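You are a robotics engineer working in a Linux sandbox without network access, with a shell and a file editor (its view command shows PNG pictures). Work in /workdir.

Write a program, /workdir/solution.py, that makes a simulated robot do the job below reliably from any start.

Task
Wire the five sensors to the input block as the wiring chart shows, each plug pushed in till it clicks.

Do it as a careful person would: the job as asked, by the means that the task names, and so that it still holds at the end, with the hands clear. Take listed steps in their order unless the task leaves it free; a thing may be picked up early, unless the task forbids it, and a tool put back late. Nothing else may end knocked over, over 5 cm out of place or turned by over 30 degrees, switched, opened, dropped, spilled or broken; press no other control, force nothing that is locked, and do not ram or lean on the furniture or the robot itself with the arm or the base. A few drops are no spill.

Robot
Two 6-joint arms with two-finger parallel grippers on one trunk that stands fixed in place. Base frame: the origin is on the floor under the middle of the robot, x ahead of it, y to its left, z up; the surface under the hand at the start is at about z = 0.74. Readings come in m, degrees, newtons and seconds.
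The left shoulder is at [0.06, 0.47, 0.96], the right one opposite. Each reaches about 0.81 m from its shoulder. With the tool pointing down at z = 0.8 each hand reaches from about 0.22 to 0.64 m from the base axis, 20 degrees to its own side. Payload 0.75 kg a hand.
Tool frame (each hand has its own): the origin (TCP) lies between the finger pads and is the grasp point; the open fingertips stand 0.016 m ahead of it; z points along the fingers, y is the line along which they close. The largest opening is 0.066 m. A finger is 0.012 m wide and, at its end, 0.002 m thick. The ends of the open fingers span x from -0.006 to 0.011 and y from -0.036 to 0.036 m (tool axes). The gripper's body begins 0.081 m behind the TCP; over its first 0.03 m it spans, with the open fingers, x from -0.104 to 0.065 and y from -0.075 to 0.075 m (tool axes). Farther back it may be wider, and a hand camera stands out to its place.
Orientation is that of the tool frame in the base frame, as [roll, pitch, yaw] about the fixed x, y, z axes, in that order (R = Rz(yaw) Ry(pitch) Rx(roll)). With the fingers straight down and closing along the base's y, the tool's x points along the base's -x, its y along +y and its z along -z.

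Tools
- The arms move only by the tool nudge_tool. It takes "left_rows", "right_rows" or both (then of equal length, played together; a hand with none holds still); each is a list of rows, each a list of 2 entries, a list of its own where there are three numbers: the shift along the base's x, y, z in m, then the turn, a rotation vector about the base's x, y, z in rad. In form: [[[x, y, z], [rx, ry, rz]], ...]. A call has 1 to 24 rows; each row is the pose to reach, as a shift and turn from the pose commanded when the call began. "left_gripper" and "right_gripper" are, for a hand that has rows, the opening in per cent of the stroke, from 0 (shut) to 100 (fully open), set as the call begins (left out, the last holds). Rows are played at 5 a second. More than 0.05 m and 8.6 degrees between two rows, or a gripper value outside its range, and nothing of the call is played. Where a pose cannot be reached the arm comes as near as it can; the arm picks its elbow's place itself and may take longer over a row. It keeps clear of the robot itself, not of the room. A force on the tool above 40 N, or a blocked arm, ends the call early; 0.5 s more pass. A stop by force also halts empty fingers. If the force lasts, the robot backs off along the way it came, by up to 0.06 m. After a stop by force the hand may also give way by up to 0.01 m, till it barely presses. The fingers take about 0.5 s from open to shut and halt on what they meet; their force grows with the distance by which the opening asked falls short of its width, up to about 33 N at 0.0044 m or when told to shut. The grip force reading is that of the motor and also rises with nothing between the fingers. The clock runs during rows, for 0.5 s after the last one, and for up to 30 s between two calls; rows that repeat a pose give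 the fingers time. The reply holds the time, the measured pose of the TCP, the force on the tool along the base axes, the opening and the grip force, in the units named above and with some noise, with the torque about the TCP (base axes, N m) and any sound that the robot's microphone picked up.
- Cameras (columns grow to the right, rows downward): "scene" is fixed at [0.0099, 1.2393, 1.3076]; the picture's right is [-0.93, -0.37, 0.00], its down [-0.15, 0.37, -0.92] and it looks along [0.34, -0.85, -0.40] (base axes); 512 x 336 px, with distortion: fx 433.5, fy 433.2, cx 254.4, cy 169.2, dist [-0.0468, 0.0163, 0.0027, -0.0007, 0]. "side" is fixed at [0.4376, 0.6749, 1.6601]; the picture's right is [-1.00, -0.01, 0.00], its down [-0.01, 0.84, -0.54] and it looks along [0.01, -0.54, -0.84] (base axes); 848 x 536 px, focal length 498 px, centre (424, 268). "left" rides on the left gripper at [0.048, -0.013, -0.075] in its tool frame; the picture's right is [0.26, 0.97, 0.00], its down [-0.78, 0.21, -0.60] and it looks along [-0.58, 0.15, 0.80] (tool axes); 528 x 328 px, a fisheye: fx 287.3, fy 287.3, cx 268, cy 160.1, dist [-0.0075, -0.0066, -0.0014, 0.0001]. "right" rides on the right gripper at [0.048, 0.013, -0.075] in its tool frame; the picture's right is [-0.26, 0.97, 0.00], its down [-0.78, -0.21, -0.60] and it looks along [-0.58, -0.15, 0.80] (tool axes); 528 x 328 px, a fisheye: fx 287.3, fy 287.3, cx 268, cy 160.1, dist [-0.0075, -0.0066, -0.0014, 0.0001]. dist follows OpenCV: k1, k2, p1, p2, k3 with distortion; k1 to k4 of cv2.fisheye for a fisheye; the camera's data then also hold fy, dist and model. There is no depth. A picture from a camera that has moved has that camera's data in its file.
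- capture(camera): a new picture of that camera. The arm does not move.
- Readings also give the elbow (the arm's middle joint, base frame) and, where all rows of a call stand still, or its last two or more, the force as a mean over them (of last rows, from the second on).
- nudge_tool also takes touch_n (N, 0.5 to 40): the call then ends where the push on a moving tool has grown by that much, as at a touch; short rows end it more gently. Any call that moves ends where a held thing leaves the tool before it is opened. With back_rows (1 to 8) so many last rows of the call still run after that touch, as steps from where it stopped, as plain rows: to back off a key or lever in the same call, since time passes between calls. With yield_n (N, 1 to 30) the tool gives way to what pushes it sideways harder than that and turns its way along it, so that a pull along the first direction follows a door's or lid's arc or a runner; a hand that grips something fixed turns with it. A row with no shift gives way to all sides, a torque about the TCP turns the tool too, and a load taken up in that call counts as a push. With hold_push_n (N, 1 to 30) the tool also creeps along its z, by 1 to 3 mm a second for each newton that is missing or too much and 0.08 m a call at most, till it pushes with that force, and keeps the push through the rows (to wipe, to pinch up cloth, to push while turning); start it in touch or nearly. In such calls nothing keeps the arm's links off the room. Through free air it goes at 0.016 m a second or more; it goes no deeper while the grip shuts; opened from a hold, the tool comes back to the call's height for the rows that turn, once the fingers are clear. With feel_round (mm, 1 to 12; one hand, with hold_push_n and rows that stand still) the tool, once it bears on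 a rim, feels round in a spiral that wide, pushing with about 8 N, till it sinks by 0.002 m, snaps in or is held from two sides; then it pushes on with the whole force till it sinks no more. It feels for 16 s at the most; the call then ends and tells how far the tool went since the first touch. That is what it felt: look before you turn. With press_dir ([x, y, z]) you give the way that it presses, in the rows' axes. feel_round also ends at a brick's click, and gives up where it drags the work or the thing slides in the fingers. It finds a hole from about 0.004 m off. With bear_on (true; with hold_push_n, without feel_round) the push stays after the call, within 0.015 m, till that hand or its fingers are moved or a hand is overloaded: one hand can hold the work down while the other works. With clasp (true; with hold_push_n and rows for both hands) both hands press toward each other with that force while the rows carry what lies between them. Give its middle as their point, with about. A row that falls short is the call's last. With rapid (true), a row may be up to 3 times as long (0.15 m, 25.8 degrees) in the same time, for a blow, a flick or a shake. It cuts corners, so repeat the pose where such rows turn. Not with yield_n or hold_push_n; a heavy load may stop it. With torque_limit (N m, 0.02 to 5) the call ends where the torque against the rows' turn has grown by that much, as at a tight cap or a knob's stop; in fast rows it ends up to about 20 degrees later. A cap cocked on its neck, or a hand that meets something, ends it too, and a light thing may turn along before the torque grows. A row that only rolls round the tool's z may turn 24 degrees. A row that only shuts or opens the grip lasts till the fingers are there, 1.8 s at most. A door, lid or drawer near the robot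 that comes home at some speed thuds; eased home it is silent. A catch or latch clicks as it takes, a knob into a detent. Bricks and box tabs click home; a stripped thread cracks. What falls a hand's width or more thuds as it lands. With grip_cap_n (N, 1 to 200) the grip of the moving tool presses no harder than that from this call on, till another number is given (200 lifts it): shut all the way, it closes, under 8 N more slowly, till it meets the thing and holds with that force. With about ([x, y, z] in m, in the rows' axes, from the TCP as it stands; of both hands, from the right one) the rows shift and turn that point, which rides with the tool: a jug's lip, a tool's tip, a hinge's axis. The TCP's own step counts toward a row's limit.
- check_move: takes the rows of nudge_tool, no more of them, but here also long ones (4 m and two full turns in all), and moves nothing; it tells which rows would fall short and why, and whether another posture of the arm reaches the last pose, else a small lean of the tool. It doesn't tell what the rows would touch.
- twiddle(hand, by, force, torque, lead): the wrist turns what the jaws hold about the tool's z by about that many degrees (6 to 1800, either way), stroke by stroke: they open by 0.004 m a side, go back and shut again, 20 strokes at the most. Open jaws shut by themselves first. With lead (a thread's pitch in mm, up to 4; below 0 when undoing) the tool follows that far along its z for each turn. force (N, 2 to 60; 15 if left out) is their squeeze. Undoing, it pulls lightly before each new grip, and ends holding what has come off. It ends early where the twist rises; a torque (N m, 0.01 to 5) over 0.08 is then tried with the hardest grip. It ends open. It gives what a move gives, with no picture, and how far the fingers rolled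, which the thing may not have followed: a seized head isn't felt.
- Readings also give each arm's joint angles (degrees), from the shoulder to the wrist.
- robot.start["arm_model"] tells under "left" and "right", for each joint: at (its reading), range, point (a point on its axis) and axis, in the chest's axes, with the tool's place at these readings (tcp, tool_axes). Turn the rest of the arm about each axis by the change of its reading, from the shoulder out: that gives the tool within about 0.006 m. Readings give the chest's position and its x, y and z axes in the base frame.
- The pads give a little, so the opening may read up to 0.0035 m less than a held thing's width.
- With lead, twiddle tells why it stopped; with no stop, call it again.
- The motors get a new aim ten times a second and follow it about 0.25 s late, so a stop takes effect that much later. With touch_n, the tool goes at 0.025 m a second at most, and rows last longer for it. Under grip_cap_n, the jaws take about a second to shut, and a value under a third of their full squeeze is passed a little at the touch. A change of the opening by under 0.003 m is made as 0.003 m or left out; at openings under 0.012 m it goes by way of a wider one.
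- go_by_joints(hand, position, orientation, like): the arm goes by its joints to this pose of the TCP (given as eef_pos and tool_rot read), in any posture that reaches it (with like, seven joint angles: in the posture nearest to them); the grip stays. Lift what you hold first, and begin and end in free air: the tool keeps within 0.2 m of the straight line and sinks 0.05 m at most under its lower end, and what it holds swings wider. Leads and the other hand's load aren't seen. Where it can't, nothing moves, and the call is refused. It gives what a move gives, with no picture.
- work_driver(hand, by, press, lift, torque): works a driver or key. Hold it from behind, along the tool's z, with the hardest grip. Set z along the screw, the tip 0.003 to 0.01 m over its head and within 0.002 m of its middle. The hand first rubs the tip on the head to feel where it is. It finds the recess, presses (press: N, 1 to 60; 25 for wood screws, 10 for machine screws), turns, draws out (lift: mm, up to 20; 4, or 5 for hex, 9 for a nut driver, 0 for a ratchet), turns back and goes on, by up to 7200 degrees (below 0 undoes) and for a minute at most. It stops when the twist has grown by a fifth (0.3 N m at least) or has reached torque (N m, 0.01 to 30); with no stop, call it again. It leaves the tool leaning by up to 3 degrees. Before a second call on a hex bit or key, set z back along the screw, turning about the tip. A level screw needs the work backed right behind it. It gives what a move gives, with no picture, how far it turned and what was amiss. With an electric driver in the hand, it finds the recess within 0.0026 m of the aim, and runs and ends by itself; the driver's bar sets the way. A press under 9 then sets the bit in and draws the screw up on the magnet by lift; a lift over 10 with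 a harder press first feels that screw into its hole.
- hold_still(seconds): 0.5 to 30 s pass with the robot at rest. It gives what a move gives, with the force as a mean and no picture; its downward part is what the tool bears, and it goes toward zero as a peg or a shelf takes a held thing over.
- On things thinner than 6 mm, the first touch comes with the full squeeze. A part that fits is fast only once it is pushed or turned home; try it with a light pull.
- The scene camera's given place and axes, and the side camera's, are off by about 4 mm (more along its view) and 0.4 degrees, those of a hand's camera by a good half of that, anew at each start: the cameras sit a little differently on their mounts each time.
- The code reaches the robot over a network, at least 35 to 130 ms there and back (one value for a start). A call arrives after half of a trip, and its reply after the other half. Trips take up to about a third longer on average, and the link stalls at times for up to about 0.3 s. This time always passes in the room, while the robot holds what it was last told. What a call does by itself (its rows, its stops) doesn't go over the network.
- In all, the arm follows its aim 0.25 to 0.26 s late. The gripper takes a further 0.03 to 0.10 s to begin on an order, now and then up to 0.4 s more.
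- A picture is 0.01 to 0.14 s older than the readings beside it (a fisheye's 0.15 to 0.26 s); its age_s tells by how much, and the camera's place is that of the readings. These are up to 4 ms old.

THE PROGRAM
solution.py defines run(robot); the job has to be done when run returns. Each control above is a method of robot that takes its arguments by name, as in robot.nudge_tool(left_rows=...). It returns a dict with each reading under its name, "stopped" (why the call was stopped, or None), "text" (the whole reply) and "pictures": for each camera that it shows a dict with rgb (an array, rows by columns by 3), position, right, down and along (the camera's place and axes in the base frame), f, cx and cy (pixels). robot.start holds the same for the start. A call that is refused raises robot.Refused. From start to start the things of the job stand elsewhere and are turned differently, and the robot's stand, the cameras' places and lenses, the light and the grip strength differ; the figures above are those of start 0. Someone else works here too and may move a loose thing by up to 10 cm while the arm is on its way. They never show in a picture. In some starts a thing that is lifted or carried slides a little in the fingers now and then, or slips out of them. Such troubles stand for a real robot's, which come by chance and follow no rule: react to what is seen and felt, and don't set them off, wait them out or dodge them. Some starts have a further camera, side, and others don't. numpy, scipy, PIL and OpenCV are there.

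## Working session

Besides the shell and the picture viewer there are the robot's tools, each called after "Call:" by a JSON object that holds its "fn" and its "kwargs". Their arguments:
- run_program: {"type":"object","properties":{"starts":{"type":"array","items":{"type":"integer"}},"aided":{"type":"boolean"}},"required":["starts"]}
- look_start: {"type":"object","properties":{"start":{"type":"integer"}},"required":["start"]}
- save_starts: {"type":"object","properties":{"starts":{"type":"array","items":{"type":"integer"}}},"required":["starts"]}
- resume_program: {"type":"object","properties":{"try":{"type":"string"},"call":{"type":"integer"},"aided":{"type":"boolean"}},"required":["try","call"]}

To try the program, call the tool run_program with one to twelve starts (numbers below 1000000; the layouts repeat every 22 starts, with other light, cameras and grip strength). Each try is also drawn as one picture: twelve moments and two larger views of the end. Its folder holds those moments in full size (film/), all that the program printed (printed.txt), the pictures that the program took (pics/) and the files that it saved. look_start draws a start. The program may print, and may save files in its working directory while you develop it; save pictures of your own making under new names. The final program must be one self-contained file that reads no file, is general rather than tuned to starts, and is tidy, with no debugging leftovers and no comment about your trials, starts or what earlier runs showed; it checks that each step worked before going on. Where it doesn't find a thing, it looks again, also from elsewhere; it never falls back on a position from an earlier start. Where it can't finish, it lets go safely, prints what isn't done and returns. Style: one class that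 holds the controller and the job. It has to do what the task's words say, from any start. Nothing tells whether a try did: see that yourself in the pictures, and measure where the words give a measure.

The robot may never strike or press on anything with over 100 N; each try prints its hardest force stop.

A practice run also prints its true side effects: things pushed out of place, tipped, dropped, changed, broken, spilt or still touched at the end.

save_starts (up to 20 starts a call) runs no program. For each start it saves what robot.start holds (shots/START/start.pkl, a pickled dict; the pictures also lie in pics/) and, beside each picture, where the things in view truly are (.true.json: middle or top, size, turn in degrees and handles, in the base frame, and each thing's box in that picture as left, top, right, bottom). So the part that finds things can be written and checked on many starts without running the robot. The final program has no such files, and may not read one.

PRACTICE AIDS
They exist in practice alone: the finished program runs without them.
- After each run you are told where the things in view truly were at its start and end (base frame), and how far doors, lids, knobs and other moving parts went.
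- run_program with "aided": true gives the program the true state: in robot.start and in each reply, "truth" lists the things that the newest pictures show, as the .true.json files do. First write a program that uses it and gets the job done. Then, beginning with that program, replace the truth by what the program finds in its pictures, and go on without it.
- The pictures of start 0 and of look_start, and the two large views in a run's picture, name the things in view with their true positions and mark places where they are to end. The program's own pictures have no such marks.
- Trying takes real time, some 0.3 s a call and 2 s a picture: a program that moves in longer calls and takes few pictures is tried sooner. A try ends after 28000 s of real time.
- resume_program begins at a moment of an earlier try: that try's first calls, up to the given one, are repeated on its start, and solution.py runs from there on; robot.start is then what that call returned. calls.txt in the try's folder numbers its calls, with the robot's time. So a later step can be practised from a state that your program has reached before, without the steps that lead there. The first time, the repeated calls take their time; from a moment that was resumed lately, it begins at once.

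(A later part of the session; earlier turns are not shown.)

```bash
cd /workdir; sed -n 1,520p dev/main.py
```

```text
"""Wire five sensors to an input block as the wiring chart shows."""
from contextlib import suppress
from itertools import product
from types import SimpleNamespace as Record

import cv2
import numpy as np
from scipy.ndimage import binary_fill_holes, distance_transform_edt, map_coordinates
from scipy.optimize import least_squares, linear_sum_assignment, minimize
from scipy.spatial.transform import Rotation

# Lengths are in m, angles in rad.
DEG = np.pi / 180
TABLE = 0.74
SOCKET_Z = TABLE + 0.05
PLUG_Z = TABLE + 0.007
SENSORS = {'BEAM': (190, 145, 30), 'GUARD': (165, 35, 25), 'AIR': (25, 80, 170),
           'DISC': (25, 130, 60), 'SPEED': (185, 180, 165)}
BEIGE = np.array([185., 160., 120.])
SLOTS = {'rail': (np.arange(5) - 2) * 0.052, 'block': (np.arange(6) - 2.5) * 0.042}
LABEL_V, RING_W = 0.0226, 0.0014
# Half width, front, back and top of the boxes that a device fills.
BOXES = {'rail': [(0.125, 0, 0.04, 0.0865), (0.12, 0.005, 0.035, 0.1065), (0.145, -0.002, 0.042, 0.021)],
         'block': [(0.127, 0, 0.038, 0.0865)]}
PLUG_BOX = (0.008, -0.045, 0, 0.0585)
CHART_LEAN, CHART_SWATCH, CHART_NUMBER = 30 * DEG, -0.166, 0.128
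CHART_ROWS = 0.2215 - 0.0408 * np.arange(5)
DIGIT_RATIO = 0.44
# Rear, front, radius and lightness of a plug's cable, boot, body, collar and pin.
PLUG_PARTS = [(-0.05, -0.025, 0.0025, 1.1), (-0.025, -0.015, 0.0037, 0.35), (-0.015, 0.0075, 0.0068, 0.3),
              (0.0075, 0.016, 0.0062, 1), (0.016, 0.0245, 0.0025, 0.9)]
LEAD_SPAN = 0.667
CELL = 0.001

DOWN = np.diag([-1., 1., -1.])
JOINTS = [0, 1, 3, 4, 5, 6]
DEAD_BAND = np.array([0.1, 0.62, 0.38, 0.1, 0.2, 0.08]) * DEG
STIFFNESS = np.array([75., 200., 260., 50., 113., 12.])
TIP = np.array([0.0036, 0, 0.016])
STROKE = 0.066
STAND_FRONT, STAND_TOP = 0.188, 0.848
GRIP_GAPS = (0.0105, 0.0133)
# How far a held plug's middle is before the face on the rim, when seated, and when the fingers have slid along it.
RIM, SEATED, SLID = 0.024, 0.017, 0.0095
# The farthest that the aim may lie from the tool before the arm counts as blocked.
MOST_SAG = 0.078
CARRY_Z = TABLE + 0.075
TUG = 0.03
# Points to look down on for plugs: how far before the devices, and how far out from the middle.
SURVEY = [(0.16, 0.30), (0.06, 0.33), (0.10, 0.16), (0.14, 0.44), (0.24, 0.22), (0.17, 0.06)]
TILTS = np.array([10, 17, 24, 30, 36, 0, -10, -28]) * DEG
ROLLS = (0, 12, -12, 24, -24)


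# ---------------------------------------------------------------- geometry

def spin(vector):
    return cv2.Rodrigues(np.asarray(vector, float))[0]


def turn_between(start, end):
    return Rotation.from_matrix(end @ start.T).as_rotvec()


def wrap(angle):
    return (angle + np.pi) % (2 * np.pi) - np.pi


def heading(yaw):
    return np.array([np.cos(yaw), np.sin(yaw), 0.])


def attitude(yaw, tilt, roll):
    """Tool axes: the camera faces along yaw, tilt swings the fingers ahead, roll to the left."""
    return Rotation.from_euler('ZXY', [yaw, roll, -tilt]).as_matrix() @ DOWN


def angles_of(axes):
    yaw, roll, tilt = Rotation.from_matrix(axes @ DOWN).as_euler('ZXY')
    return np.array([yaw, -tilt, roll])


def square_up(matrix):
    u, _, vt = np.linalg.svd(np.asarray(matrix, float))
    return u @ vt


def forward(model, q):
    """TCP, tool axes and Jacobian at the joint angles q."""
    axes, shift, lines, points = np.eye(3), np.zeros(3), [], []
    for line, point, angle in zip(model.lines, model.points, q - model.q):
        lines.append(axes @ line)
        points.append(axes @ point + shift)
        step = spin(line * angle)
        shift = shift + axes @ (point - step @ point)
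        axes = axes @ step
    tcp, lines = axes @ model.tcp + shift, np.array(lines)
    return tcp, axes @ model.axes, np.vstack([np.cross(lines, tcp - points).T, lines.T])


def inverse(model, tcp, axes, q):
    """Joint angles near q for a pose, or None if it is out of reach."""
    for _ in range(25):
        at, has, jacobian = forward(model, q)
        error = np.r_[tcp - at, turn_between(has, axes)]
        if np.abs(error).max() < 2e-5:
            return q if np.all((q > model.low) & (q < model.high)) else None
        step = np.linalg.solve(jacobian.T @ jacobian + 1e-6 * np.eye(6), jacobian.T @ error)
        q = q + step * min(1, 0.3 / np.abs(step).max())
    return None


def on_face(face, u, v, w=0.):
    """Points of a device's face (x, y, yaw): u to the right, v above the sockets, w inward."""
    x, y, yaw = face
    u, v, w = np.broadcast_arrays(u, v, w)
    return np.stack([x + u * np.sin(yaw) + w * np.cos(yaw),
                     y - u * np.cos(yaw) + w * np.sin(yaw), SOCKET_Z + v], -1)


def on_chart(foot, u, v):
    """Points of the chart, which leans back from its foot (x, y, yaw): u to the right, v up the sheet."""
    return on_face(foot, u, TABLE - SOCKET_Z + v * np.cos(CHART_LEAN), v * np.sin(CHART_LEAN))


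# ---------------------------------------------------------------- pictures

def project(view, points):
    """Pixels of points in a hand camera's fisheye picture."""
    local = (np.asarray(points, float) - view.place) @ view.axes
    radius = np.hypot(local[..., 0], local[..., 1]) + 1e-12
    angle = np.arctan2(radius, local[..., 2])
    scale = view.f * angle * np.polyval(view.lens, np.minimum(angle, 1.3) ** 2) / radius
    return view.centre + local[..., :2] * scale[..., None]


def sample(view, image, points):
    """The image's values at a grid of points, and where the camera has a free sight of them."""
    pixels = project(view, points).astype(np.float32)
    return (cv2.remap(image, pixels, None, cv2.INTER_CUBIC),
            cv2.remap(view.free, pixels, None, cv2.INTER_NEAREST) > 0)


def grey(rgb):
    return rgb.mean(-1)


def vividness(rgb):
    return rgb.max(-1) - rgb.min(-1)


def hue(rgb, reference):
    ratio = np.log((np.maximum(rgb, 0) + 12) / (reference + 12)).astype(np.float32)
    return ratio[..., ::2] - ratio[..., 1:2]


def mosaic(views, images, points):
    """The mean of several pictures at a grid of points, and where any of them has a free sight."""
    samples = [sample(view, image, points) for view, image in zip(views, images)]
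    count = np.sum([seen for _, seen in samples], 0, dtype=np.float32)
    total = np.sum([np.atleast_3d(patch) * seen[..., None] for patch, seen in samples], 0)
    return total / np.maximum(count, 1)[..., None], count > 0


def best_match(image, seen, pattern):
    """Correlation, column and row (to a fraction of a pixel) of the pattern's best place in what is seen."""
    image, pattern, seen = np.atleast_3d(image), np.atleast_3d(pattern), seen.astype(np.float32)
    slide = lambda a, b: cv2.matchTemplate(np.ascontiguousarray(a), np.ascontiguousarray(b), cv2.TM_CCORR)
    box = np.ones(pattern.shape[:2], np.float32)
    count = np.maximum(slide(seen, box), 1)
    both = spread = own = 0
    for a, b in zip(np.moveaxis(image, -1, 0), np.moveaxis(pattern, -1, 0)):
        a, b = (a - a.mean()) * seen, b - b.mean()
        sum_a, sum_b = slide(a, box), slide(seen, b)
        both = both + slide(a, b) - sum_a * sum_b / count
        spread = spread + slide(a * a, box) - sum_a ** 2 / count
        own = own + slide(seen, b * b) - sum_b ** 2 / count
    scores = both / np.sqrt(np.maximum(spread * own, 1e-6)) * np.clip(2 * count / box.size - 0.6, 0, 1)
    _, score, _, (j, i) = cv2.minMaxLoc(scores)
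    if not (0 < i < scores.shape[0] - 1 and 0 < j < scores.shape[1] - 1):
        return -1, j, i
    top = lambda a, b, c: 0.5 * (a - c) / min(a - 2 * b + c, -1e-9)
    return score, j + top(*scores[i, j - 1:j + 2]), i + top(*scores[i - 1:i + 2, j])


def grid(half_width, half_height, step):
    """Coordinates, to the right and upward, of the pixels of a patch about its middle."""
    n, m = round(half_width / step), round(half_height / step)
    return np.meshgrid(np.arange(-n, n + 1) * step, np.arange(m, -m - 1, -1) * step)


def render(painter, u, v, step):
    """A painter's picture on a grid, with smooth edges."""
    thirds = (-step / 3, 0, step / 3)
    return np.mean([painter(u + a, v + b) for a in thirds for b in thirds], 0).astype(np.float32)


def paint_face(kind, u, v):
    image = np.empty(u.shape + (3,))
    image[:] = BEIGE
    if kind == 'block':
        image[(abs(u) < 0.127) & (v > -0.048)] = 35
    for index, slot in enumerate(SLOTS[kind]):
        across, radius = abs(u - slot), np.hypot(u - slot, v)
        if kind == 'block':
            image[(across < 0.01025) & (abs(v - LABEL_V) < 0.00825)] = 150
        else:
            image[(across < 0.020) & (v > -0.027)] = list(SENSORS.values())[index]
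            image[(across < 0.0177) & (abs(v - LABEL_V) < 0.0065)] = 150
            image[radius < 0.0033] = 40
        image[(radius > 0.0075) & (radius < 0.0097)] = 170
    return image


def find_face(view, kind, y):
    """Search a picture for a device near y. Gives the score and the face (x, y, yaw)."""
    step, drop = 0.003, -0.009
    u, v = grid(0.141, 0.045, step)
    pattern = cv2.GaussianBlur(render(lambda a, b: paint_face(kind, a, b), u, v + drop, step), (0, 0), 0.6)
    table = np.median(view.rgb[view.free > 0], 0)
    if kind == 'rail':
        image, pattern = hue(view.rgb, table), hue(pattern, BEIGE)
    else:
        image, pattern = grey(view.rgb), grey(pattern)
    wide, high = grid(0.42, 0.069, step)
    best = (-1, None)
    for x in np.arange(0.40, 0.72, 0.025):
        for yaw in np.arange(-16, 17, 4) * DEG:
            score, j, i = best_match(*sample(view, image, on_face((x, y, yaw), wide, high + drop)), pattern)
            if score > best[0]:
                middle = on_face((x, y, yaw), wide[0, 0] + j * step - u[0, 0], high[0, 0] - i * step - v[0, 0])
                ray = middle - view.place
                middle = view.place + ray * (SOCKET_Z - view.place[2]) / ray[2]
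                best = (score, np.array([middle[0], middle[1], yaw]))
    return best


def face_marks(view, kind, face, reach):
    """Socket rings and labels seen within reach of their expected places, as (u, v, w, column, row)."""
    step, marks = 0.0005, []
    for index, slot in enumerate(SLOTS[kind]):
        white = kind == 'rail' and index == 4
        channel = grey if kind == 'block' or white else vividness
        label = (LABEL_V, 0, 0.0145 if kind == 'block' else 0.0195, 0.010)
        for v0, w0, width, height in [(0, 0, 0.007, 0.007)] if white else [(0, -RING_W, 0.013, 0.013), label]:
            corner = project(view, on_face(face, slot + np.array([0, step, 0]), v0 + np.array([0, 0, step]), w0))
            across, down = np.linalg.norm(corner[1:] - corner[0], axis=1)
            wide, high = grid(width + reach, height + reach, step)
            patch, seen = sample(view, view.rgb, on_face(face, slot + wide, v0 + high, w0))
            if min(across, down) < 0.2 or seen.mean() < 0.3:
                continue
            u, v = grid(width, height, step)
            pattern = channel(render(lambda a, b: paint_face(kind, a, b), slot + u, v0 + v, step))
            pattern = cv2.GaussianBlur(pattern, (0, 0), 0.7 / across, sigmaY=0.7 / down)
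            score, j, i = best_match(channel(patch), seen, pattern)
            if score > 0.55 and seen[int(i):int(i) + u.shape[0], int(j):int(j) + u.shape[1]].mean() > 0.95:
                found = on_face(face, slot + wide[0, 0] + j * step - u[0, 0], v0 + high[0, 0] - i * step - v[0, 0], w0)
                marks.append([slot, v0, w0, *project(view, found)])
    return np.array(marks).reshape(-1, 5)


def paint_chart(u, v):
    image = np.full(u.shape + (3,), 200.)
    for row in CHART_ROWS:
        image[(abs(v - row) < 0.0165) & (abs(u - CHART_SWATCH) < 0.0165)] = 110
        image[(abs(v - row) < 0.011) & (abs(u + 0.098) < 0.042)] = 130
        image[(abs(v - row) < 0.0165) & (abs(u - CHART_NUMBER) < 0.0235)] = 30
        image[(abs(v - row) < 0.012) & (abs(u - CHART_NUMBER) < 0.007)] = 120
    return image


def find_chart(views):
    """Search pictures for the chart. Gives the score and the middle of its foot as (x, y, yaw)."""
    step, rise = 0.005, CHART_ROWS.mean()
    u, v = grid(0.19, 0.11, step)
    pattern = cv2.GaussianBlur(grey(render(paint_chart, u, v + rise, step)), (0, 0), 0.6)
    images = [cv2.GaussianBlur(view.rgb.min(-1), (0, 0), 1) for view in views]
    wide, high = grid(0.52, 0.125, step)
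    best = (-1, None)
    for x in np.arange(0.48, 0.88, 0.016):
        for yaw in np.arange(-36, 37, 6) * DEG:
            foot = (x, views[0].place[1], yaw)
            score, j, _ = best_match(*mosaic(views, images, on_chart(foot, wide, high + rise)), pattern)
            if score > best[0]:
                best = (score, np.r_[on_chart(foot, wide[0, 0] + j * step - u[0, 0], 0)[:2], yaw])

    def misfit(foot):
        patch, seen = mosaic(views, images, on_chart(foot, u, v + rise))
        return -np.corrcoef(patch[seen, 0], pattern[seen])[0, 1]

    if best[1] is None:
        return best
    fit = minimize(misfit, best[1], method='Nelder-Mead', options=dict(
        initial_simplex=best[1] + np.diag([0.01, 0.005, 0.05, 0])[:, :3], xatol=3e-4, fatol=1e-3))
    return -fit.fun, fit.x


def read_chart(views, foot, digits):
    """The input's index for each sensor's index, or None where a row is not legible."""
    step, hues, scores = 0.001, [], []
    for row in CHART_ROWS:
        u, v = grid(0.008, 0.008, step)
        colours = [mosaic(views, [view.rgb for view in views], on_chart(foot, u + shift, v + row + 0.004))
                   for shift in (CHART_SWATCH, 0.03)]
        if not all(seen.any() for _, seen in colours):
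            return None
        hues.append(hue(*[np.median(patch[seen], 0) for patch, seen in colours]))
        u, v = grid(0.02, 0.022, step)
        patches = [sample(view, grey(view.rgb), on_chart(foot, u + CHART_NUMBER, v + row)) for view in views]
        scores.append([max(best_match(*patch, -digit)[0] for patch in patches) for digit in digits])
    known = hue(np.array(list(SENSORS.values())), np.full(3, 180))
    _, rows = linear_sum_assignment(np.linalg.norm(known[:, None] - hues, axis=-1))
    scores = np.array(scores)[rows]
    second, first = np.sort(scores)[:, -2:].T
    inputs = scores.argmax(1)
    print(first.round(2), (first - second).round(2), rows)  # dev
    return inputs if len(set(inputs)) == 5 and first.min() > 0.6 and (first - second).min() > 0.03 else None


def block_digits(views, face):
    """The numbers over the block's inputs, at the size of those on the chart."""
    u, v = grid(0.011, 0.015, 0.001)
    digits = []
    for slot in SLOTS['block']:
        points = on_face(face, slot + u * DIGIT_RATIO, LABEL_V + v * DIGIT_RATIO)
        sights = [(*sample(view, grey(view.rgb), points), np.linalg.norm(view.place - points[0, 0])) for view in views]
        patch = min(sights, key=lambda sight: sight[2] - 10 * sight[1].mean())[0]
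        digits.append(cv2.GaussianBlur(patch, (0, 0), 0.7))
    return digits


def solid(face, box, spacing=0.02):
    """Points all over a box (half width, front, back, top above the table) that stands at a face."""
    half, front, back, top = box
    u = np.linspace(-half, half, int(2 * half / spacing) + 2)
    return on_face(face, *np.meshgrid(u, TABLE - SOCKET_Z + np.array([0, top]), [front, back])).reshape(-1, 3)


def top_view(view, faces, centre, reach):
    """The table within reach (along x and y) of centre as a map with 1 mm cells.

    Its tones are lightness and warmth, both 1 on the bare top, also in shade; table marks the top's extent,
    and washed is the part of the picture that is too bright to show colours.
    """
    free = view.free.copy()
    for kind, face in faces.items():
        for box in BOXES[kind]:
            cv2.fillConvexPoly(free, cv2.convexHull(project(view, solid(face, box)).round().astype(np.int32)), 0)
    u, v = grid(*reach, CELL)
    points = np.dstack([centre[0] + u, centre[1] - v, 0 * u + PLUG_Z])
    rgb, seen = sample(Record(**{**vars(view), 'free': free}), view.rgb, points)
    colours = rgb[seen] if seen.any() else rgb.reshape(-1, 3)
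    warm = colours[:, 0] - colours[:, 2]
    rgb = rgb / (np.median(colours[warm >= np.percentile(warm, 45)], 0) + 1)
    pale = np.clip((rgb[..., 2] - rgb[..., 0]) / (0.27 * np.maximum(grey(rgb), 0.3)), 0, 1)
    wood = cv2.erode((seen & (cv2.blur(pale, (3, 3)) < 0.3) & (grey(rgb) > 0.3)).astype(np.float32), np.ones((3, 3)))
    blur = lambda image: cv2.GaussianBlur(image, (0, 0), 7) + 0.02
    light = np.minimum(grey(rgb) * blur(wood) / blur(grey(rgb) * wood), 1.15)
    matt = cv2.morphologyEx(light, cv2.MORPH_OPEN, np.ones((5, 5), np.uint8))
    bare = (1 - pale) * np.clip((light - 0.3) / 0.25, 0, 1)
    table, patches = np.zeros(seen.shape, np.uint8), cv2.morphologyEx(wood, cv2.MORPH_OPEN, np.ones((5, 5)))
    if patches.any():
        cv2.fillConvexPoly(table, cv2.convexHull(cv2.findNonZero(patches)), 1)
    return Record(tones=np.dstack([matt, bare]).astype(np.float32), seen=seen, table=seen & (table > 0),
                  washed=np.mean(colours[:, 1] > 250), origin=points[0, 0, :2], camera=view.place)


def read_map(top, image, poses, u, v):
    """A top view's values at u ahead and v to the left of each pose (x, y, yaw)."""
    x, y, yaw = np.reshape(poses, (-1, 3)).T[..., None]
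    u, v = u.ravel(), v.ravel()
    cells = (np.dstack([x + u * np.cos(yaw) - v * np.sin(yaw), y + u * np.sin(yaw) + v * np.cos(yaw)])
             - top.origin) / CELL
    return cv2.remap(image.astype(np.float32), cells.astype(np.float32), None, cv2.INTER_LINEAR)


def paint_plug(u, v):
    """Tones of a plug that points along u."""
    tones = np.ones(u.shape + (2,))
    for rear, front, radius, light in PLUG_PARTS:
        tones[(u > rear) & (u <= front) & (abs(v) < radius)] = (light, 0)
    return tones


def plug_matcher(top, step):
    """A function that tells how well plugs lying at poses (x, y, yaw) fit a top view."""
    u, v = grid(0.033, 0.0105, step)
    u, share = u - 0.003, np.array([1, 0.5 * (1 - top.washed) ** 2])
    pattern = render(paint_plug, u, v, max(step, 0.002)).reshape(1, -1, 2)
    image = np.dstack([top.tones, top.seen, top.table]).astype(np.float32)

    def match(poses):
        patch = read_map(top, image, poses, u, v)
        seen = np.where(pattern[..., 1:] < 0.2, patch[..., 2:3], patch[..., 3:]) > 0.99
        weight = seen / np.maximum(seen.sum(1, keepdims=True), 1)
        a, b = [c - (c * weight).sum(1, keepdims=True) for c in (patch[..., :2], pattern)]
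        total = lambda c: (c * weight * share).sum((1, 2))
        trust = np.clip(2.5 * seen.mean((1, 2)) - 1.1, 0, 1)
        return trust * total(a * b) / np.sqrt(total(a * a) * total(b * b) + 1e-6)

    return match


def find_plugs(top):
    """Plugs lying in a top view, best first."""
    dark = (top.tones[..., 0] < 0.72) & top.seen
    spots = (cv2.blur(np.float32(dark), (5, 5)) > 0.8) & (cv2.blur(np.float32(top.table & ~dark), (35, 35)) > 0.15)
    spots = top.origin + np.argwhere(spots[::3, ::3])[:, ::-1] * 3 * CELL
    rough, fine, yaws = plug_matcher(top, 0.003), plug_matcher(top, 0.001), np.arange(0, 360, 10) * DEG
    guesses = []
    for spot in spots[:2000]:
        poses = np.c_[spot + 0.004 * np.c_[np.cos(yaws), np.sin(yaws)], yaws]
        scores = rough(poses)
        guesses.append((scores.max(), poses[scores.argmax()]))
    plugs, tried = [], []
    for score, pose in sorted(guesses, key=lambda guess: -guess[0]):
        if score < 0.45 or any(np.linalg.norm((pose - other)[:2]) < 0.008 and abs(wrap(pose - other)[2]) < 0.5
                               for other in tried):
            continue
        tried.append(pose)
        fit = minimize(lambda p: -fine(p)[0], pose, method='Nelder-Mead', options=dict(
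            initial_simplex=pose + np.diag([0.002, 0.002, 0.1, 0])[:, :3], xatol=1e-4, fatol=1e-3))
        if -fit.fun > 0.65 + 0.1 * top.washed:
            plugs.append(Record(place=np.r_[fit.x[:2], PLUG_Z], yaw=wrap(fit.x[2]), score=-fit.fun, top=top))
    return distinct(plugs)


def distinct(plugs):
    """The best of each group of finds that claim the same plug body."""
    kept = []
    for plug in sorted(plugs, key=lambda plug: -plug.score):
        body = plug.place + np.outer([-0.012, -0.004, 0.004], heading(plug.yaw))
        if all(np.linalg.norm(body[:, None] - other, axis=-1).min() > 0.009 for _, other in kept):
            kept.append((plug, body))
    return [plug for plug, _ in kept]


def apart(plug, other):
    return np.linalg.norm(plug.place - other.place)


def displaced(plugs, others):
    """The plugs that lie where none of the others lay."""
    return [plug for plug in plugs if all(apart(plug, other) > 0.005 for other in others)]


def match_up(plugs, others):
    """Pairs of a plug and one of the others, chosen so that they lie closest in all."""
    gaps = np.reshape([apart(*pair) ** 2 for pair in product(plugs, others)], (len(plugs), len(others)))
    return [(plugs[i], others[j]) for i, j in zip(*linear_sum_assignment(np.minimum(gaps, 0.15 ** 2)))]


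def clutter_at(plug, u, v):
    """Whether something lies on the table at u ahead of a plug's middle and v to its left."""
    clutter = (1 - plug.top.tones[..., 1]) * plug.top.table
    return read_map(plug.top, clutter, [*plug.place[:2], plug.yaw], u, v).reshape(u.shape)


def straddling(plug):
    """The best place to lower the open fingers beside a plug."""
    options = []
    for along in (-0.004, -0.007, -0.010, -0.001, 0.002):
        cost, inner = 40 * abs(along + 0.004) + 5 * max(0, 0.86 - plug.score), []
        for side in (1, -1):
            u, v = np.meshgrid(along + np.arange(-7, 8) * CELL, np.arange(0.0075, 0.0201, CELL / 2))
            blocked = np.r_[np.sort(clutter_at(plug, u, side * v), axis=1)[:, -2] > 0.55, True]
            first = blocked[:5].argmin()
            room = (first + blocked[first:].argmax()) * CELL / 2 + 0.0005
            cost += 4 * max(0, 1 - room / 0.008) ** 2
            inner.append(np.clip(0.0055 + room / 2, 0.0085, 0.012))
        options.append(Record(cost=cost, along=along, shift=(inner[0] - inner[1]) / 2, opening=sum(inner), run=0))
    return min(options, key=lambda option: option.cost)


def raking(plug):
    """The best place to lower the shut fingers ahead of a plug's pin, to rake leads off it as they run back."""
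    u, v = grid(0.007, 0.006, CELL)
    options = [Record(cost=0.4 + 15 * (run - 0.038) + 12 * np.mean(clutter_at(plug, u + run - 0.004, v) > 0.55),
                      along=-0.004, shift=0, opening=0.024, run=run) for run in np.arange(0.038, 0.065, 0.003)]
    return min(options, key=lambda option: option.cost)


def plug_ends(view, place, axis):
    """How far the two ends of a plug's dark part are seen ahead of where they would be at a place, and how sharply."""
    behind = (view.place - place) @ axis
    above = view.place - place - behind * axis
    height = np.linalg.norm(above)
    u, v = grid(0.045, 0.001, 0.00025)
    patch, _ = sample(view, view.rgb, place + u[..., None] * axis + v[..., None] * np.cross(axis, above / height))
    rise = np.gradient(cv2.GaussianBlur(np.log(np.abs(patch).max(-1).mean(0) + 12)[None], (0, 0), 2.5)[0])
    ends = []
    for along, radius, sign in ((-0.025, 0.0025, -1), (0.0075, 0.0068, 1)):
        shift = u[0] - along - (along - behind) * radius / (height - radius)
        edge = sign * rise * (abs(shift) < 0.006)
        ends.append((shift[edge.argmax()], edge.max()))
    return np.transpose(ends)


def lead_contrast(view, face, slot):
    """How much a white lead stands out, from the table and from the dark boot, where a seated plug would end."""
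    u, out = np.meshgrid(slot + np.arange(-9, 10) * CELL, [0.034, 0.036, 0.038, 0.0445, 0.0465, 0.0485])
    blue, seen = sample(view, view.rgb[..., 2] + 12, on_face(face, u, 0, -out))
    boot, lead = blue[:3].mean(0), blue[3:].min(0)
    return np.max(lead[6:13] / np.max([lead[:7], lead[12:], 1.5 * boot[6:13]], 0)) if seen.all() else 0


def hand_points(opening):
    """Points that outline the gripper, in the tool frame; the first twelve are on the fingertips."""
    points = [[x, y * side, TIP[2] - rise] for rise in (0, 0.012, 0.025, 0.04, 0.052, 0.065) for side in (1, -1)
              for x in (-0.0016 - max(0.2 * rise, 0.7 * rise - 0.02), TIP[0], 0.0088 + 0.33 * rise)
              for y in (opening / 2, opening / 2 + 0.002 + 0.3 * rise)]
    for z in (-0.081, -0.111):
        points += [[x, y, z] for x in (-0.025, 0.025) for y in np.linspace(-0.075, 0.075, 7)]
        points += [[x, y, z] for x in (-0.104, -0.078, -0.052, 0.065) for y in (-0.035, 0, 0.035)]
    return np.array(points)


def finger_outline(side):
    """Points on the edges of the open fingers' inner faces, in the tool frame."""
    points = []
```

```bash
cd /workdir; sed -n 520,960p dev/main.py
```

```text
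    points = []
    for y, front, rear in ((-side, 0.085, 0.359), (side, 0.20, 0.308)):
        corners = np.array([[-0.0016 - 0.03 * front, -0.014], [-0.0016, 0.016],
                            [0.0088, 0.016], [0.0088 + 0.02 * rear, -0.004]])
        for a, b, count in zip(corners, corners[1:], (10, 6, 10)):
            points += [[x, 0.0333 * y, z] for x, z in a + np.linspace(0.15, 0.85, count)[:, None] * (b - a)]
    return np.array(points)


# ---------------------------------------------------------------- controller and job

class Wiring:
    def __init__(self, robot):
        self.robot = robot
        self.left, self.right = self.make_arm('left', 1, 'rail'), self.make_arm('right', -1, 'block')
        self.arms = (self.left, self.right)
        self.faces, self.chart, self.clicks, self.missed = {}, None, 0, []
        self.read(robot.start)

    # ------------------------------------------------------------ moving

    def make_arm(self, name, side, device):
        start = self.robot.start
        given, chest = start['arm_model'][name], np.array(start['chest position'])
        low, high = np.radians(given['range'])[JOINTS].T
        lines = np.array(given['axis'])[JOINTS]
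        model = Record(q=np.radians(given['at'])[JOINTS], low=low + 0.008, high=high - 0.008,
                       lines=lines / np.linalg.norm(lines, axis=1)[:, None],
                       points=np.array(given['point'])[JOINTS] + chest,
                       tcp=np.array(given['tcp']) + chest, axes=square_up(given['tool_axes']).T)
        return Record(name=name, side=side, device=device, model=model, offset=np.zeros(6), lag=np.zeros(6),
                      camera=None, mount=np.zeros(3), twist=np.zeros(3), free=None, studied=[],
                      table=None, plugs=[], others=[], slot=None, prices={}, tries=[], filled=[], held=None, stray=None)

    def other(self, arm):
        return self.right if arm is self.left else self.left

    def read(self, reply):
        """Take in the readings; arm.tcp and arm.axes are corrected by the calibration."""
        self.reply = reply
        for arm in self.arms:
            coarse = np.radians(reply[arm.name + '_joint angles'])[JOINTS]
            axes = Rotation.from_euler('xyz', reply[arm.name + '_tool_rot'], degrees=True).as_matrix()
            fine = inverse(arm.model, np.array(reply[arm.name + '_eef_pos']), axes, coarse)
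            arm.q = fine if fine is not None and np.abs(fine - coarse).max() < DEG else coarse
            arm.tcp, arm.axes, _ = forward(arm.model, arm.q + arm.offset)
            arm.gap, arm.force = reply[arm.name + '_finger_gap'], np.array(reply[arm.name + '_ft_force'])

    def angles(self, arm, tcp=None, angles=None):
        """Yaw, tilt and roll, with the yaw taken within the range of the last joint."""
        tcp, angles = (arm.tcp, angles_of(arm.axes)) if tcp is None else (tcp, np.array(angles, float))
        out = tcp - arm.model.points[0]
        neutral = np.arctan2(out[1], out[0])
        angles[0] = neutral + wrap(angles[0] - neutral)
        return angles

    def steps_to(self, arm, tcp, angles, pace):
        turn = self.angles(arm, tcp, angles) - self.angles(arm)
        return int(np.ceil(max(np.linalg.norm(tcp - arm.tcp) / 0.03, np.linalg.norm(turn) / (6 * DEG), 0.01) / pace))

    def path(self, arm, tcp, angles, count):
        """Joint readings along the straight way to a pose, or None if the arm cannot follow it."""
        start, end = self.angles(arm), self.angles(arm, tcp, angles)
        q, way = arm.q + arm.offset, []
        for part in np.arange(1, count + 1) / count:
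            q = inverse(arm.model, arm.tcp + part * (tcp - arm.tcp), attitude(*(start + part * (end - start))), q)
            if q is None:
                return None
            way.append(q - arm.offset)
        return way

    def play(self, aims, **options):
        """Play each arm's joint aims as rows; arm.lag is how far the aim then lies beyond the joints."""
        for arm, way in aims:
            origin, axes, _ = forward(arm.model, arm.q + arm.lag)
            options[arm.name + '_rows'] = [[(tcp - origin).tolist(), turn_between(axes, turned).tolist()]
                                           for tcp, turned, _ in (forward(arm.model, q) for q in way)]
        self.read(self.robot.nudge_tool(**options))
        self.clicks += 'snap' in str(self.reply.get('heard'))
        for arm, way in aims:
            arm.lag = np.zeros(6) if self.reply['stopped'] else way[-1] - arm.q
        for arm in self.arms:
            if arm.held and arm.gap < 0.003:
                arm.stray, arm.held = self.held_place(arm), None
                raise RuntimeError(f'a plug slipped out of the {arm.name} hand')
        return not self.reply['stopped']

    def aim(self, arm, target, count):
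        """Lead the joints' aim evenly to a target, however far the arm stays behind it."""
        return self.play([(arm, [*np.linspace(arm.q + arm.lag, target, count + 1)[1:], target, target])])

    def follow(self, ways, **options):
        """Follow joint paths, leading each joint by the slack that its friction takes up."""
        aims, before = [], []
        for arm, way in ways:
            band = np.maximum(DEAD_BAND, np.abs(arm.lag)) if len(way) < 4 else DEAD_BAND
            lags = [arm.lag]
            for step in np.diff([arm.q, *way], axis=0):
                lags.append(np.clip(lags[-1] + 10 * step, -band, band))
            aims.append((arm, np.add(way, lags[1:])))
            before.append((arm, arm.q, lags[-1], np.abs(way - arm.q).max(0)))
        if not self.play(aims, **options):
            return False
        for arm, was, lag, travel in before:
            moved = (np.abs(arm.q - was) > 0.12 * DEG) | (travel > 2 * DEG)
            arm.lag = np.where(moved, np.clip(lag, -DEAD_BAND, DEAD_BAND),
                               np.clip(arm.lag, -2 * DEAD_BAND, 2 * DEAD_BAND))
        return True

    def move(self, *goals, pace=1., **options):
        """Take arms straight to their goals (arm, tcp, angles) together."""
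        count = max(self.steps_to(*goal, pace) for goal in goals)
        ways = [(goal[0], self.path(*goal, count)) for goal in goals]
        if any(way is None for _, way in ways):
            return False
        if count > 22:
            return (self.follow([(arm, way[:20]) for arm, way in ways], **options)
                    and self.move(*goals, pace=pace, **options))
        return self.follow([(arm, way + way[-1:] * 2) for arm, way in ways], **options)

    # ------------------------------------------------------------ looking and calibrating

    def look(self, arm):
        """A picture of the hand's camera, placed by the calibration."""
        picture = self.robot.capture(camera=arm.name)['pictures'][arm.name]
        if arm.camera is None:
            tcp, axes, _ = forward(arm.model, arm.q)
            arm.camera = dict(f=picture['f'], centre=np.array([picture['cx'], picture['cy']]),
                              lens=np.r_[picture['dist'][::-1], 1], seat=axes.T @ (picture['position'] - tcp),
                              seat_axes=axes.T @ square_up([picture['right'], picture['down'], picture['along']]).T)
        view = Record(rgb=picture['rgb'].astype(np.float32), free=arm.free, q=arm.q, **arm.camera)
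        return self.place_view(arm, view, arm.offset, arm.twist)

    @staticmethod
    def place_view(arm, view, offset, twist):
        tcp, axes, _ = forward(arm.model, view.q + offset)
        view.place, view.axes = tcp + axes @ (view.seat + arm.mount), axes @ view.seat_axes @ spin(twist)
        return view

    def learn_fingers(self, arm, views):
        """Find what the open fingers hide, and from their outline how the camera sits on the hand."""
        light = cv2.GaussianBlur(np.max([view.rgb.max(-1) for view in views], 0), (0, 0), 0.7)
        dark = light < 0.42 * np.median(light[:70, 200:330])
        _, parts, stats, _ = cv2.connectedComponentsWithStats(cv2.erode((~dark).astype(np.uint8), np.ones((5, 5))))
        between = binary_fill_holes(parts == 1 + stats[1:, cv2.CC_STAT_AREA].argmax())
        arm.free = cv2.erode(between.astype(np.uint8), np.ones((3, 3)))
        edge = cv2.GaussianBlur(distance_transform_edt(~dark) - distance_transform_edt(dark), (0, 0), 1)
        camera = Record(**{**vars(views[0]), 'place': views[0].seat, 'axes': views[0].seat_axes})
        outline = finger_outline(arm.side)
        misfit = lambda mount: np.r_[map_coordinates(edge, project(camera, outline - mount).T[::-1], order=1,
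                                                     mode='nearest'), mount / 0.003]
        for loss in ('soft_l1', 'cauchy'):
            arm.mount = least_squares(misfit, arm.mount, loss=loss, x_scale=1e-3).x
        for view in views:
            view.free = arm.free
            self.place_view(arm, view, arm.offset, arm.twist)

    def adjust(self, arm):
        """Fit the joints' reading errors and the device's place to all marks seen. Gives the misfit in pixels."""
        spread = np.array([0.3, 0.6, 0.6, 2.5, 2.5, 2.5, 0.2, 0.2, 0.2]) * DEG

        def misfit(x):
            errors = [project(self.place_view(arm, view, x[:6], x[6:9]), on_face(x[9:], *view.marks.T[:3]))
                      - view.marks[:, 3:] for view in arm.studied]
            return np.r_[np.concatenate(errors).ravel() / 0.5, x[:9] / spread]

        x = least_squares(misfit, np.r_[arm.offset, arm.twist, self.face(arm)], loss='soft_l1', x_scale=0.01).x
        arm.offset, arm.twist, self.faces[arm.device] = x[:6], x[6:9], x[9:]
        self.read(self.reply)
        return 0.5 * np.median(np.abs(misfit(x)))

    def study(self, arm, view):
        """Add a picture of the arm's device to its calibration, if it shows enough marks."""
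        for reach in (0.014, 0.006):
            marks = face_marks(view, arm.device, self.face(arm), reach)
            if len(marks) < 3:
                break
            view.marks = marks
            arm.studied = [seen for seen in arm.studied if seen is not view] + [view]
            self.adjust(arm)
        print(arm.name, len(marks), self.face(arm).round(4), np.degrees(arm.offset).round(2))  # dev

    def calibrated(self, arm):
        """Whether many marks were seen, those at both ends of the device among them, and all agree."""
        slots = [mark[0] for view in arm.studied for mark in view.marks]
        ends = SLOTS[arm.device][[0, -1]]
        print('calibrated', arm.name, len(slots), [slots.count(end) for end in ends], slots and self.adjust(arm))  # dev
        return len(slots) >= 20 and all(end in slots for end in ends) and self.adjust(arm) < 0.8

    def face_goal(self, arm, u, distance, height, yaw):
        """A goal from which the camera faces the point u of the arm's device."""
        yaw = self.face(arm)[2] + yaw * DEG
        tcp = on_face(self.face(arm), u, height) - distance * heading(yaw)
        return self.first_free((arm, tcp, (yaw, tilt * DEG, -arm.side * roll * DEG))
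                               for tilt, roll in ((9, 0), (12, 12), (15, 24), (20, 36)))

    def overlook(self, arms, x, spread, tilt):
        """Pictures from high over the table, with the hands that far to either side."""
        self.move(*[(arm, np.array([x, 0.06 + arm.side * spread, 1.0]), (0, tilt * DEG, 0)) for arm in arms],
                  **{arm.name + '_gripper': 100 for arm in arms})
        return [self.look(arm) for arm in arms]

    def locate_device(self, arm, view):
        """Begin the arm's calibration afresh with a picture, if its device is found there."""
        arm.offset, arm.twist, arm.studied = np.zeros(6), np.zeros(3), []
        self.read(self.reply)
        score, face = find_face(self.place_view(arm, view, arm.offset, arm.twist), arm.device, view.place[1])
        print(arm.name, arm.mount.round(4), score, face)  # dev
        if score > 0.55:
            self.faces[arm.device] = face
            self.study(arm, view)
        return bool(arm.studied)

    def find_devices(self):
        """Find the sensor rail and the input block, and calibrate each arm on its device."""
        pictures = [self.overlook(self.arms, *pose) for pose in ((0.38, 0.27, -25), (0.33, 0.27, 5), (0.31, 0.2, 28))]
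        for arm, views in zip(self.arms, zip(*pictures)):
            self.learn_fingers(arm, views)
        arms, views = self.arms, pictures[-1]
        for spread, tilt in ((0.33, 25), (0.13, 25), (0.25, 38), (0.42, 15), (0.2, 20), (0.3, 10)):
            found = [arm for arm, view in zip(arms, views) if self.locate_device(arm, view)]
            for shot in ((0, 0.20, 0.13, 0), (0, 0.16, 0.10, 30), (0, 0.16, 0.10, -30), (0, 0.12, 0.07, 0),
                         (0.07, 0.08, 0.045, 0), (-0.07, 0.08, 0.045, 0)):
                goals = [goal for goal in (self.face_goal(arm, *shot) for arm in found) if goal]
                if goals and self.move(*goals):
                    for arm, _, _ in goals:
                        self.study(arm, self.look(arm))
            arms = [arm for arm in arms if not self.calibrated(arm)]
            if not arms:
                return
            views = self.overlook(arms, 0.3, spread, tilt)
        raise RuntimeError(f'the {arms[0].device} was not found')

    def study_chart(self):
        """Read from the chart which input each sensor goes to."""
        arm, front = self.left, self.faces['rail'][0]
        digits = block_digits(self.right.studied, self.faces['block'])
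        self.move(self.rest(self.left), self.rest(self.right))
        for back, aside, z, tilt in ((0.18, 0.03, 1.08, 18), (0.13, 0.08, 1.1, 12), (0.25, -0.03, 1.04, 26)):
            views = []
            for yaw in (10, -10, -30):
                if self.move((arm, np.array([front - back, self.middle() + aside, z]), (yaw * DEG, tilt * DEG, 0))):
                    views.append(self.look(arm))
            score, foot = find_chart(views) if views else (0, None)
            inputs = read_chart(views, foot, digits) if score > 0.5 else None
            if inputs is not None:
                self.chart = foot
                self.move(self.rest(arm))
                return inputs
        raise RuntimeError('the wiring chart could not be read')

    # ------------------------------------------------------------ places

    def face(self, arm):
        return self.faces[arm.device]

    def middle(self):
        return (self.faces['rail'][1] + self.faces['block'][1]) / 2

    def outward(self, arm, place):
        """How far a place is from the middle, on the arm's side."""
        return arm.side * (place[1] - self.middle())

    def rest(self, arm):
        return arm, np.array([min(self.face(arm)[0] - 0.17, 0.38), self.middle() + arm.side * 0.3, 0.98]), (0, 0, 0)

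    def mouth(self, arm, slot):
        return on_face(self.face(arm), SLOTS[arm.device][slot], 0)

    def clear(self, tcp, angles, opening, margin=0.004):
        """Whether the gripper keeps off the devices, their plugs, the chart and the robot's stand in this pose."""
        points = tcp + hand_points(opening) @ attitude(*angles).T
        margin = np.where(np.arange(len(points)) < 24, margin / 4, margin)
        height = points[:, 2] - TABLE

        def local(face, middle=0):
            out = points[:, :2] - face[:2]
            return np.abs(out @ heading(face[2] - np.pi / 2)[:2] - middle), out @ heading(face[2])[:2]

        hit = (points[:, 0] < STAND_FRONT) & (points[:, 2] < STAND_TOP)
        for arm in self.arms:
            plugs = [(SLOTS[arm.device][slot], PLUG_BOX) for slot in arm.filled]
            for middle, (half, front, back, top) in [(0, box) for box in BOXES[arm.device]] + plugs:
                u, w = local(self.face(arm), middle)
                hit |= (u < half + margin) & (w > front - margin) & (w < back + margin) & (height < top + margin)
        if self.chart is not None:
            u, w = local(self.chart)
            hit |= (u < 0.23) & (height < 0.28) & (w > height * np.tan(CHART_LEAN) - 0.015)
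        return not hit.any()

    def reachable(self, arm, tcp, angles):
        """Whether the arm has this pose with its elbow and wrist well bent."""
        model = arm.model
        wrist = tcp + attitude(*angles) @ model.axes.T @ (model.points[4] - model.tcp)
        span = np.linalg.norm(model.points[[1, 4]] - model.points[2], axis=1).sum()
        if not 0.2 < np.linalg.norm(wrist - model.points[1]) < span - 0.012:
            return False
        home = Record(model=model, q=model.q, offset=0, tcp=model.tcp, axes=model.axes)
        way = self.path(home, tcp, angles, 5)
        return way is not None and way[-1][4] > 11 * DEG

    def first_free(self, goals, opening=STROKE):
        """The first of these goals that is in reach and clear of everything."""
        return next((goal for goal in goals if self.clear(*goal[1:], opening) and self.reachable(*goal)), None)

    def travel(self, goal, opening=None):
        """Go to a goal high enough to pass over plugs, leads and devices."""
        arm, tcp, _ = goal
        options = {} if opening is None else {arm.name + '_gripper': 100 * opening / STROKE}
        start, end = self.angles(arm), self.angles(*goal)
        for rise in (0, 0.04, 0.09):
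            level = max(min(arm.tcp[2], tcp[2]), TABLE + 0.08) + rise
            corners = [np.r_[point[:2], max(point[2], level)] for point in (arm.tcp, tcp)]
            if all(self.clear(corners[0] + part * (corners[1] - corners[0]), start + part * (end - start),
                              max(arm.gap, opening or 0)) for part in np.linspace(0.05, 0.95, 12)):
                break
        if corners[0][2] > arm.tcp[2] + 0.004:
            self.move((arm, corners[0], start))
        if corners[1][2] > tcp[2] + 0.004:
            self.move((arm, corners[1], end), **options)
        if self.move(goal, **options):
            return True
        return not self.reply['stopped'] and self.move(self.rest(arm)) and self.move(goal, **options)

    # ------------------------------------------------------------ finding plugs

    def gaze(self, arm, target, yaw, distance, lean=0):
        """A goal from which the camera looks down on a point of the table, with the camera's top towards yaw."""
        sight = np.array([-0.42, 0.14 * arm.side, 0.9]) * distance
        seat = np.array([0.048, -0.013 * arm.side, -0.075])
        leans = sorted(product((-22, -35, -8, 8), ROLLS), key=lambda a: abs(a[0] + 22) + abs(a[1] - lean))
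        leans = [(yaw, tilt * DEG, roll * DEG) for tilt, roll in leans]
        return self.first_free((arm, target - attitude(*angles) @ (seat + sight), angles) for angles in leans)

    def plugs_in(self, top):
        """The loose plugs that a top view shows."""
        plugs = find_plugs(top)
        for arm in self.arms:
            taken = [on_face(self.face(arm), u, 0, w) for u in SLOTS[arm.device][arm.filled] for w in (-0.013, -0.03)]
            for place in taken + ([self.held_place(arm)] if arm.held else []):
                image = top.camera + (place - top.camera) * (PLUG_Z - top.camera[2]) / (place[2] - top.camera[2])
                plugs = [plug for plug in plugs if np.linalg.norm(plug.place - image) > 0.016]
        return plugs

    def survey(self, *arms):
        """Find the loose plugs that are for each arm, from more places while some are missing or doubtful."""
        for arm in arms:
            arm.plugs = []
        for index, (back, out) in enumerate(SURVEY):
            for arm in arms:
                if index > 1 and sum(plug.score > 0.75 for plug in arm.plugs) + len(arm.filled) >= len(SENSORS):
                    continue
                target = np.array([self.face(arm)[0] - back, self.middle() + arm.side * out, PLUG_Z])
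                goal = self.gaze(arm, target, arm.side * 90 * DEG, 0.36)
                if goal and self.travel(goal, STROKE):
                    top = top_view(self.look(arm), self.faces, target, (0.17, 0.22))
                    arm.plugs = distinct(arm.plugs + [plug for plug in self.plugs_in(top) if self.outward(
                        arm, plug.place + 0.15 * heading(plug.yaw)) > 0])
                    arm.table = arm.table if index and arm.table else top
        for arm in arms:  # dev
            print('survey', arm.name, [(*p.place[:2].round(3).tolist(), round(p.yaw / DEG), round(p.score, 2)) for p in arm.plugs])  # dev

    def look_closely(self, arm, plug):
        """The same plug as seen from close above, or None if it is not there any more.

        Where the first look shows it poorly, a second one is taken from the robot's side.
        """
        finds = []
        for sight in ((plug.yaw, 0.22), (arm.side * 90 * DEG, 0.25, -arm.side * 12)):
            goal = self.gaze(arm, plug.place, *sight)
            if goal and self.travel(goal, STROKE):
                top = top_view(self.look(arm), self.faces, plug.place, (0.07, 0.07))
                finds += [seen for seen in self.plugs_in(top) if apart(seen, plug) < 0.009]
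                print('  close', arm.name, round(plug.score, 2), [(seen.place[:2].round(4), round(seen.yaw / DEG), round(seen.score, 2)) for seen in finds])  # dev
            if any(seen.score > min(plug.score - 0.04, 0.8) for seen in finds):
                break
        return max(finds, key=lambda seen: seen.score, default=None)

    def find_partner(self, arm, across):
        """Draw the other hand's plug outward, and that far across, and see which plug on this side follows it."""
        other, before = self.other(arm), arm.plugs
        self.move(self.draw_goal(other, [across, other.side * TUG, 0]), pace=0.4, touch_n=26)
        self.survey(arm)
        pairs = match_up(displaced(arm.plugs, before), displaced(before, arm.plugs))
        moved = sorted(((other.side * (new.place - old.place)[1], new) for new, old in pairs
                        if apart(new, old) < 1.5 * TUG), key=lambda pair: -pair[0])
        print('tug', [(round(a, 4), round(np.linalg.norm(b.place - self.held_place(other)), 3)) for a, b in moved])  # dev
        taut = [(shift, new) for shift, new in moved if shift > 0.4 * TUG
                and abs(np.linalg.norm(new.place - self.held_place(other)) - LEAD_SPAN) < 0.032]
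        if taut and all(new is taut[0][1] or shift < 0.65 * taut[0][0] for shift, new in taut):
            return taut[0][1]
        return None

    def find_stray(self, arm):
        """The plug that the hand has lost or laid down: the one that none of the other loose plugs accounts for."""
        self.survey(arm)
        for plug in displaced(arm.plugs, arm.others):
            if np.linalg.norm(plug.place - arm.stray) < 0.015:
                return plug
        pairs = match_up(arm.plugs, arm.others)
        surplus = [plug for plug in arm.plugs if all(plug is not known for known, _ in pairs)]
        return surplus[0] if len(surplus) == 1 and len(arm.plugs) + len(arm.filled) == len(SENSORS) else None

    # ------------------------------------------------------------ taking plugs

    def price_tilts(self, arm):
        """How ill each tilt of the hand on a plug suits the socket that the plug is for."""
        prices = {}
        for tilt in TILTS:
            place = TIP - [0, 0, 0.006] + 0.004 * attitude(0, tilt, 0)[0]
            roll = self.socket_roll(arm, Record(place=place, tilt=tilt - DEG), 50)
            if roll is not None:
                prices[tilt] = (roll / (35 * DEG)) ** 2 + ((tilt - TILTS[0]) / (25 * DEG)) ** 2
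        if not prices:
            raise RuntimeError(f'a socket of the {arm.device} is out of reach')
        arm.prices = {tilt: min(prices.get(tilt, np.inf) - min(prices.values()), 3 + abs(tilt)) for tilt in TILTS}

    def plan_grasp(self, arm, plug):
        """The cheapest way to take a plug, if possible with the hand tilted as its socket needs."""
        leans = sorted((arm.prices[tilt] + (roll / (16 * DEG)) ** 2 + (roll / (22 * DEG)) ** 8, tilt, roll)
                       for tilt, roll in product(TILTS, np.array([0, 6, -6, 12, -12, 18, -18, 24, -24]) * DEG))
        for way in sorted((straddling(plug), raking(plug)), key=lambda way: way.cost):
            hindrance = way.cost + 2 * sum(apart(plug, missed) < 0.005 for missed in self.missed)
            point = plug.place + way.along * heading(plug.yaw) + way.shift * heading(plug.yaw + np.pi / 2)
            for (price, tilt, roll), width in product(leans, (way.opening, min(way.opening, 0.019))):
                angles, run = (plug.yaw, tilt, roll), way.run * heading(plug.yaw)
                axes = attitude(*angles)
                depth = (PLUG_Z - TABLE + ((hand_points(width)[:12] - TIP) @ axes.T)[:, 2].min()) / -axes[2, 2]
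                tcp, up = point - axes @ (TIP - [0, 0, depth]), axes[:, 2] / axes[2, 2]
                if (depth > (0.0022 if width > 0.019 else 0.0012)
                        and all(self.clear(tcp + shift, angles, width) for shift in (0, run))
                        and all(self.reachable(arm, tcp + shift, angles) for shift in (0, run + 0.07 * up))):
                    return Record(hindrance=hindrance, price=price, tcp=tcp, up=up, run=run, angles=angles,
                                  opening=width)
        return Record(hindrance=np.inf, price=np.inf)

    def grip(self, arm, opening):
        self.follow([(arm, [arm.q] * 2)], **{arm.name + '_gripper': 100 * opening / STROKE})

    def held_place(self, arm):
        return arm.tcp + arm.axes @ arm.held.place
```

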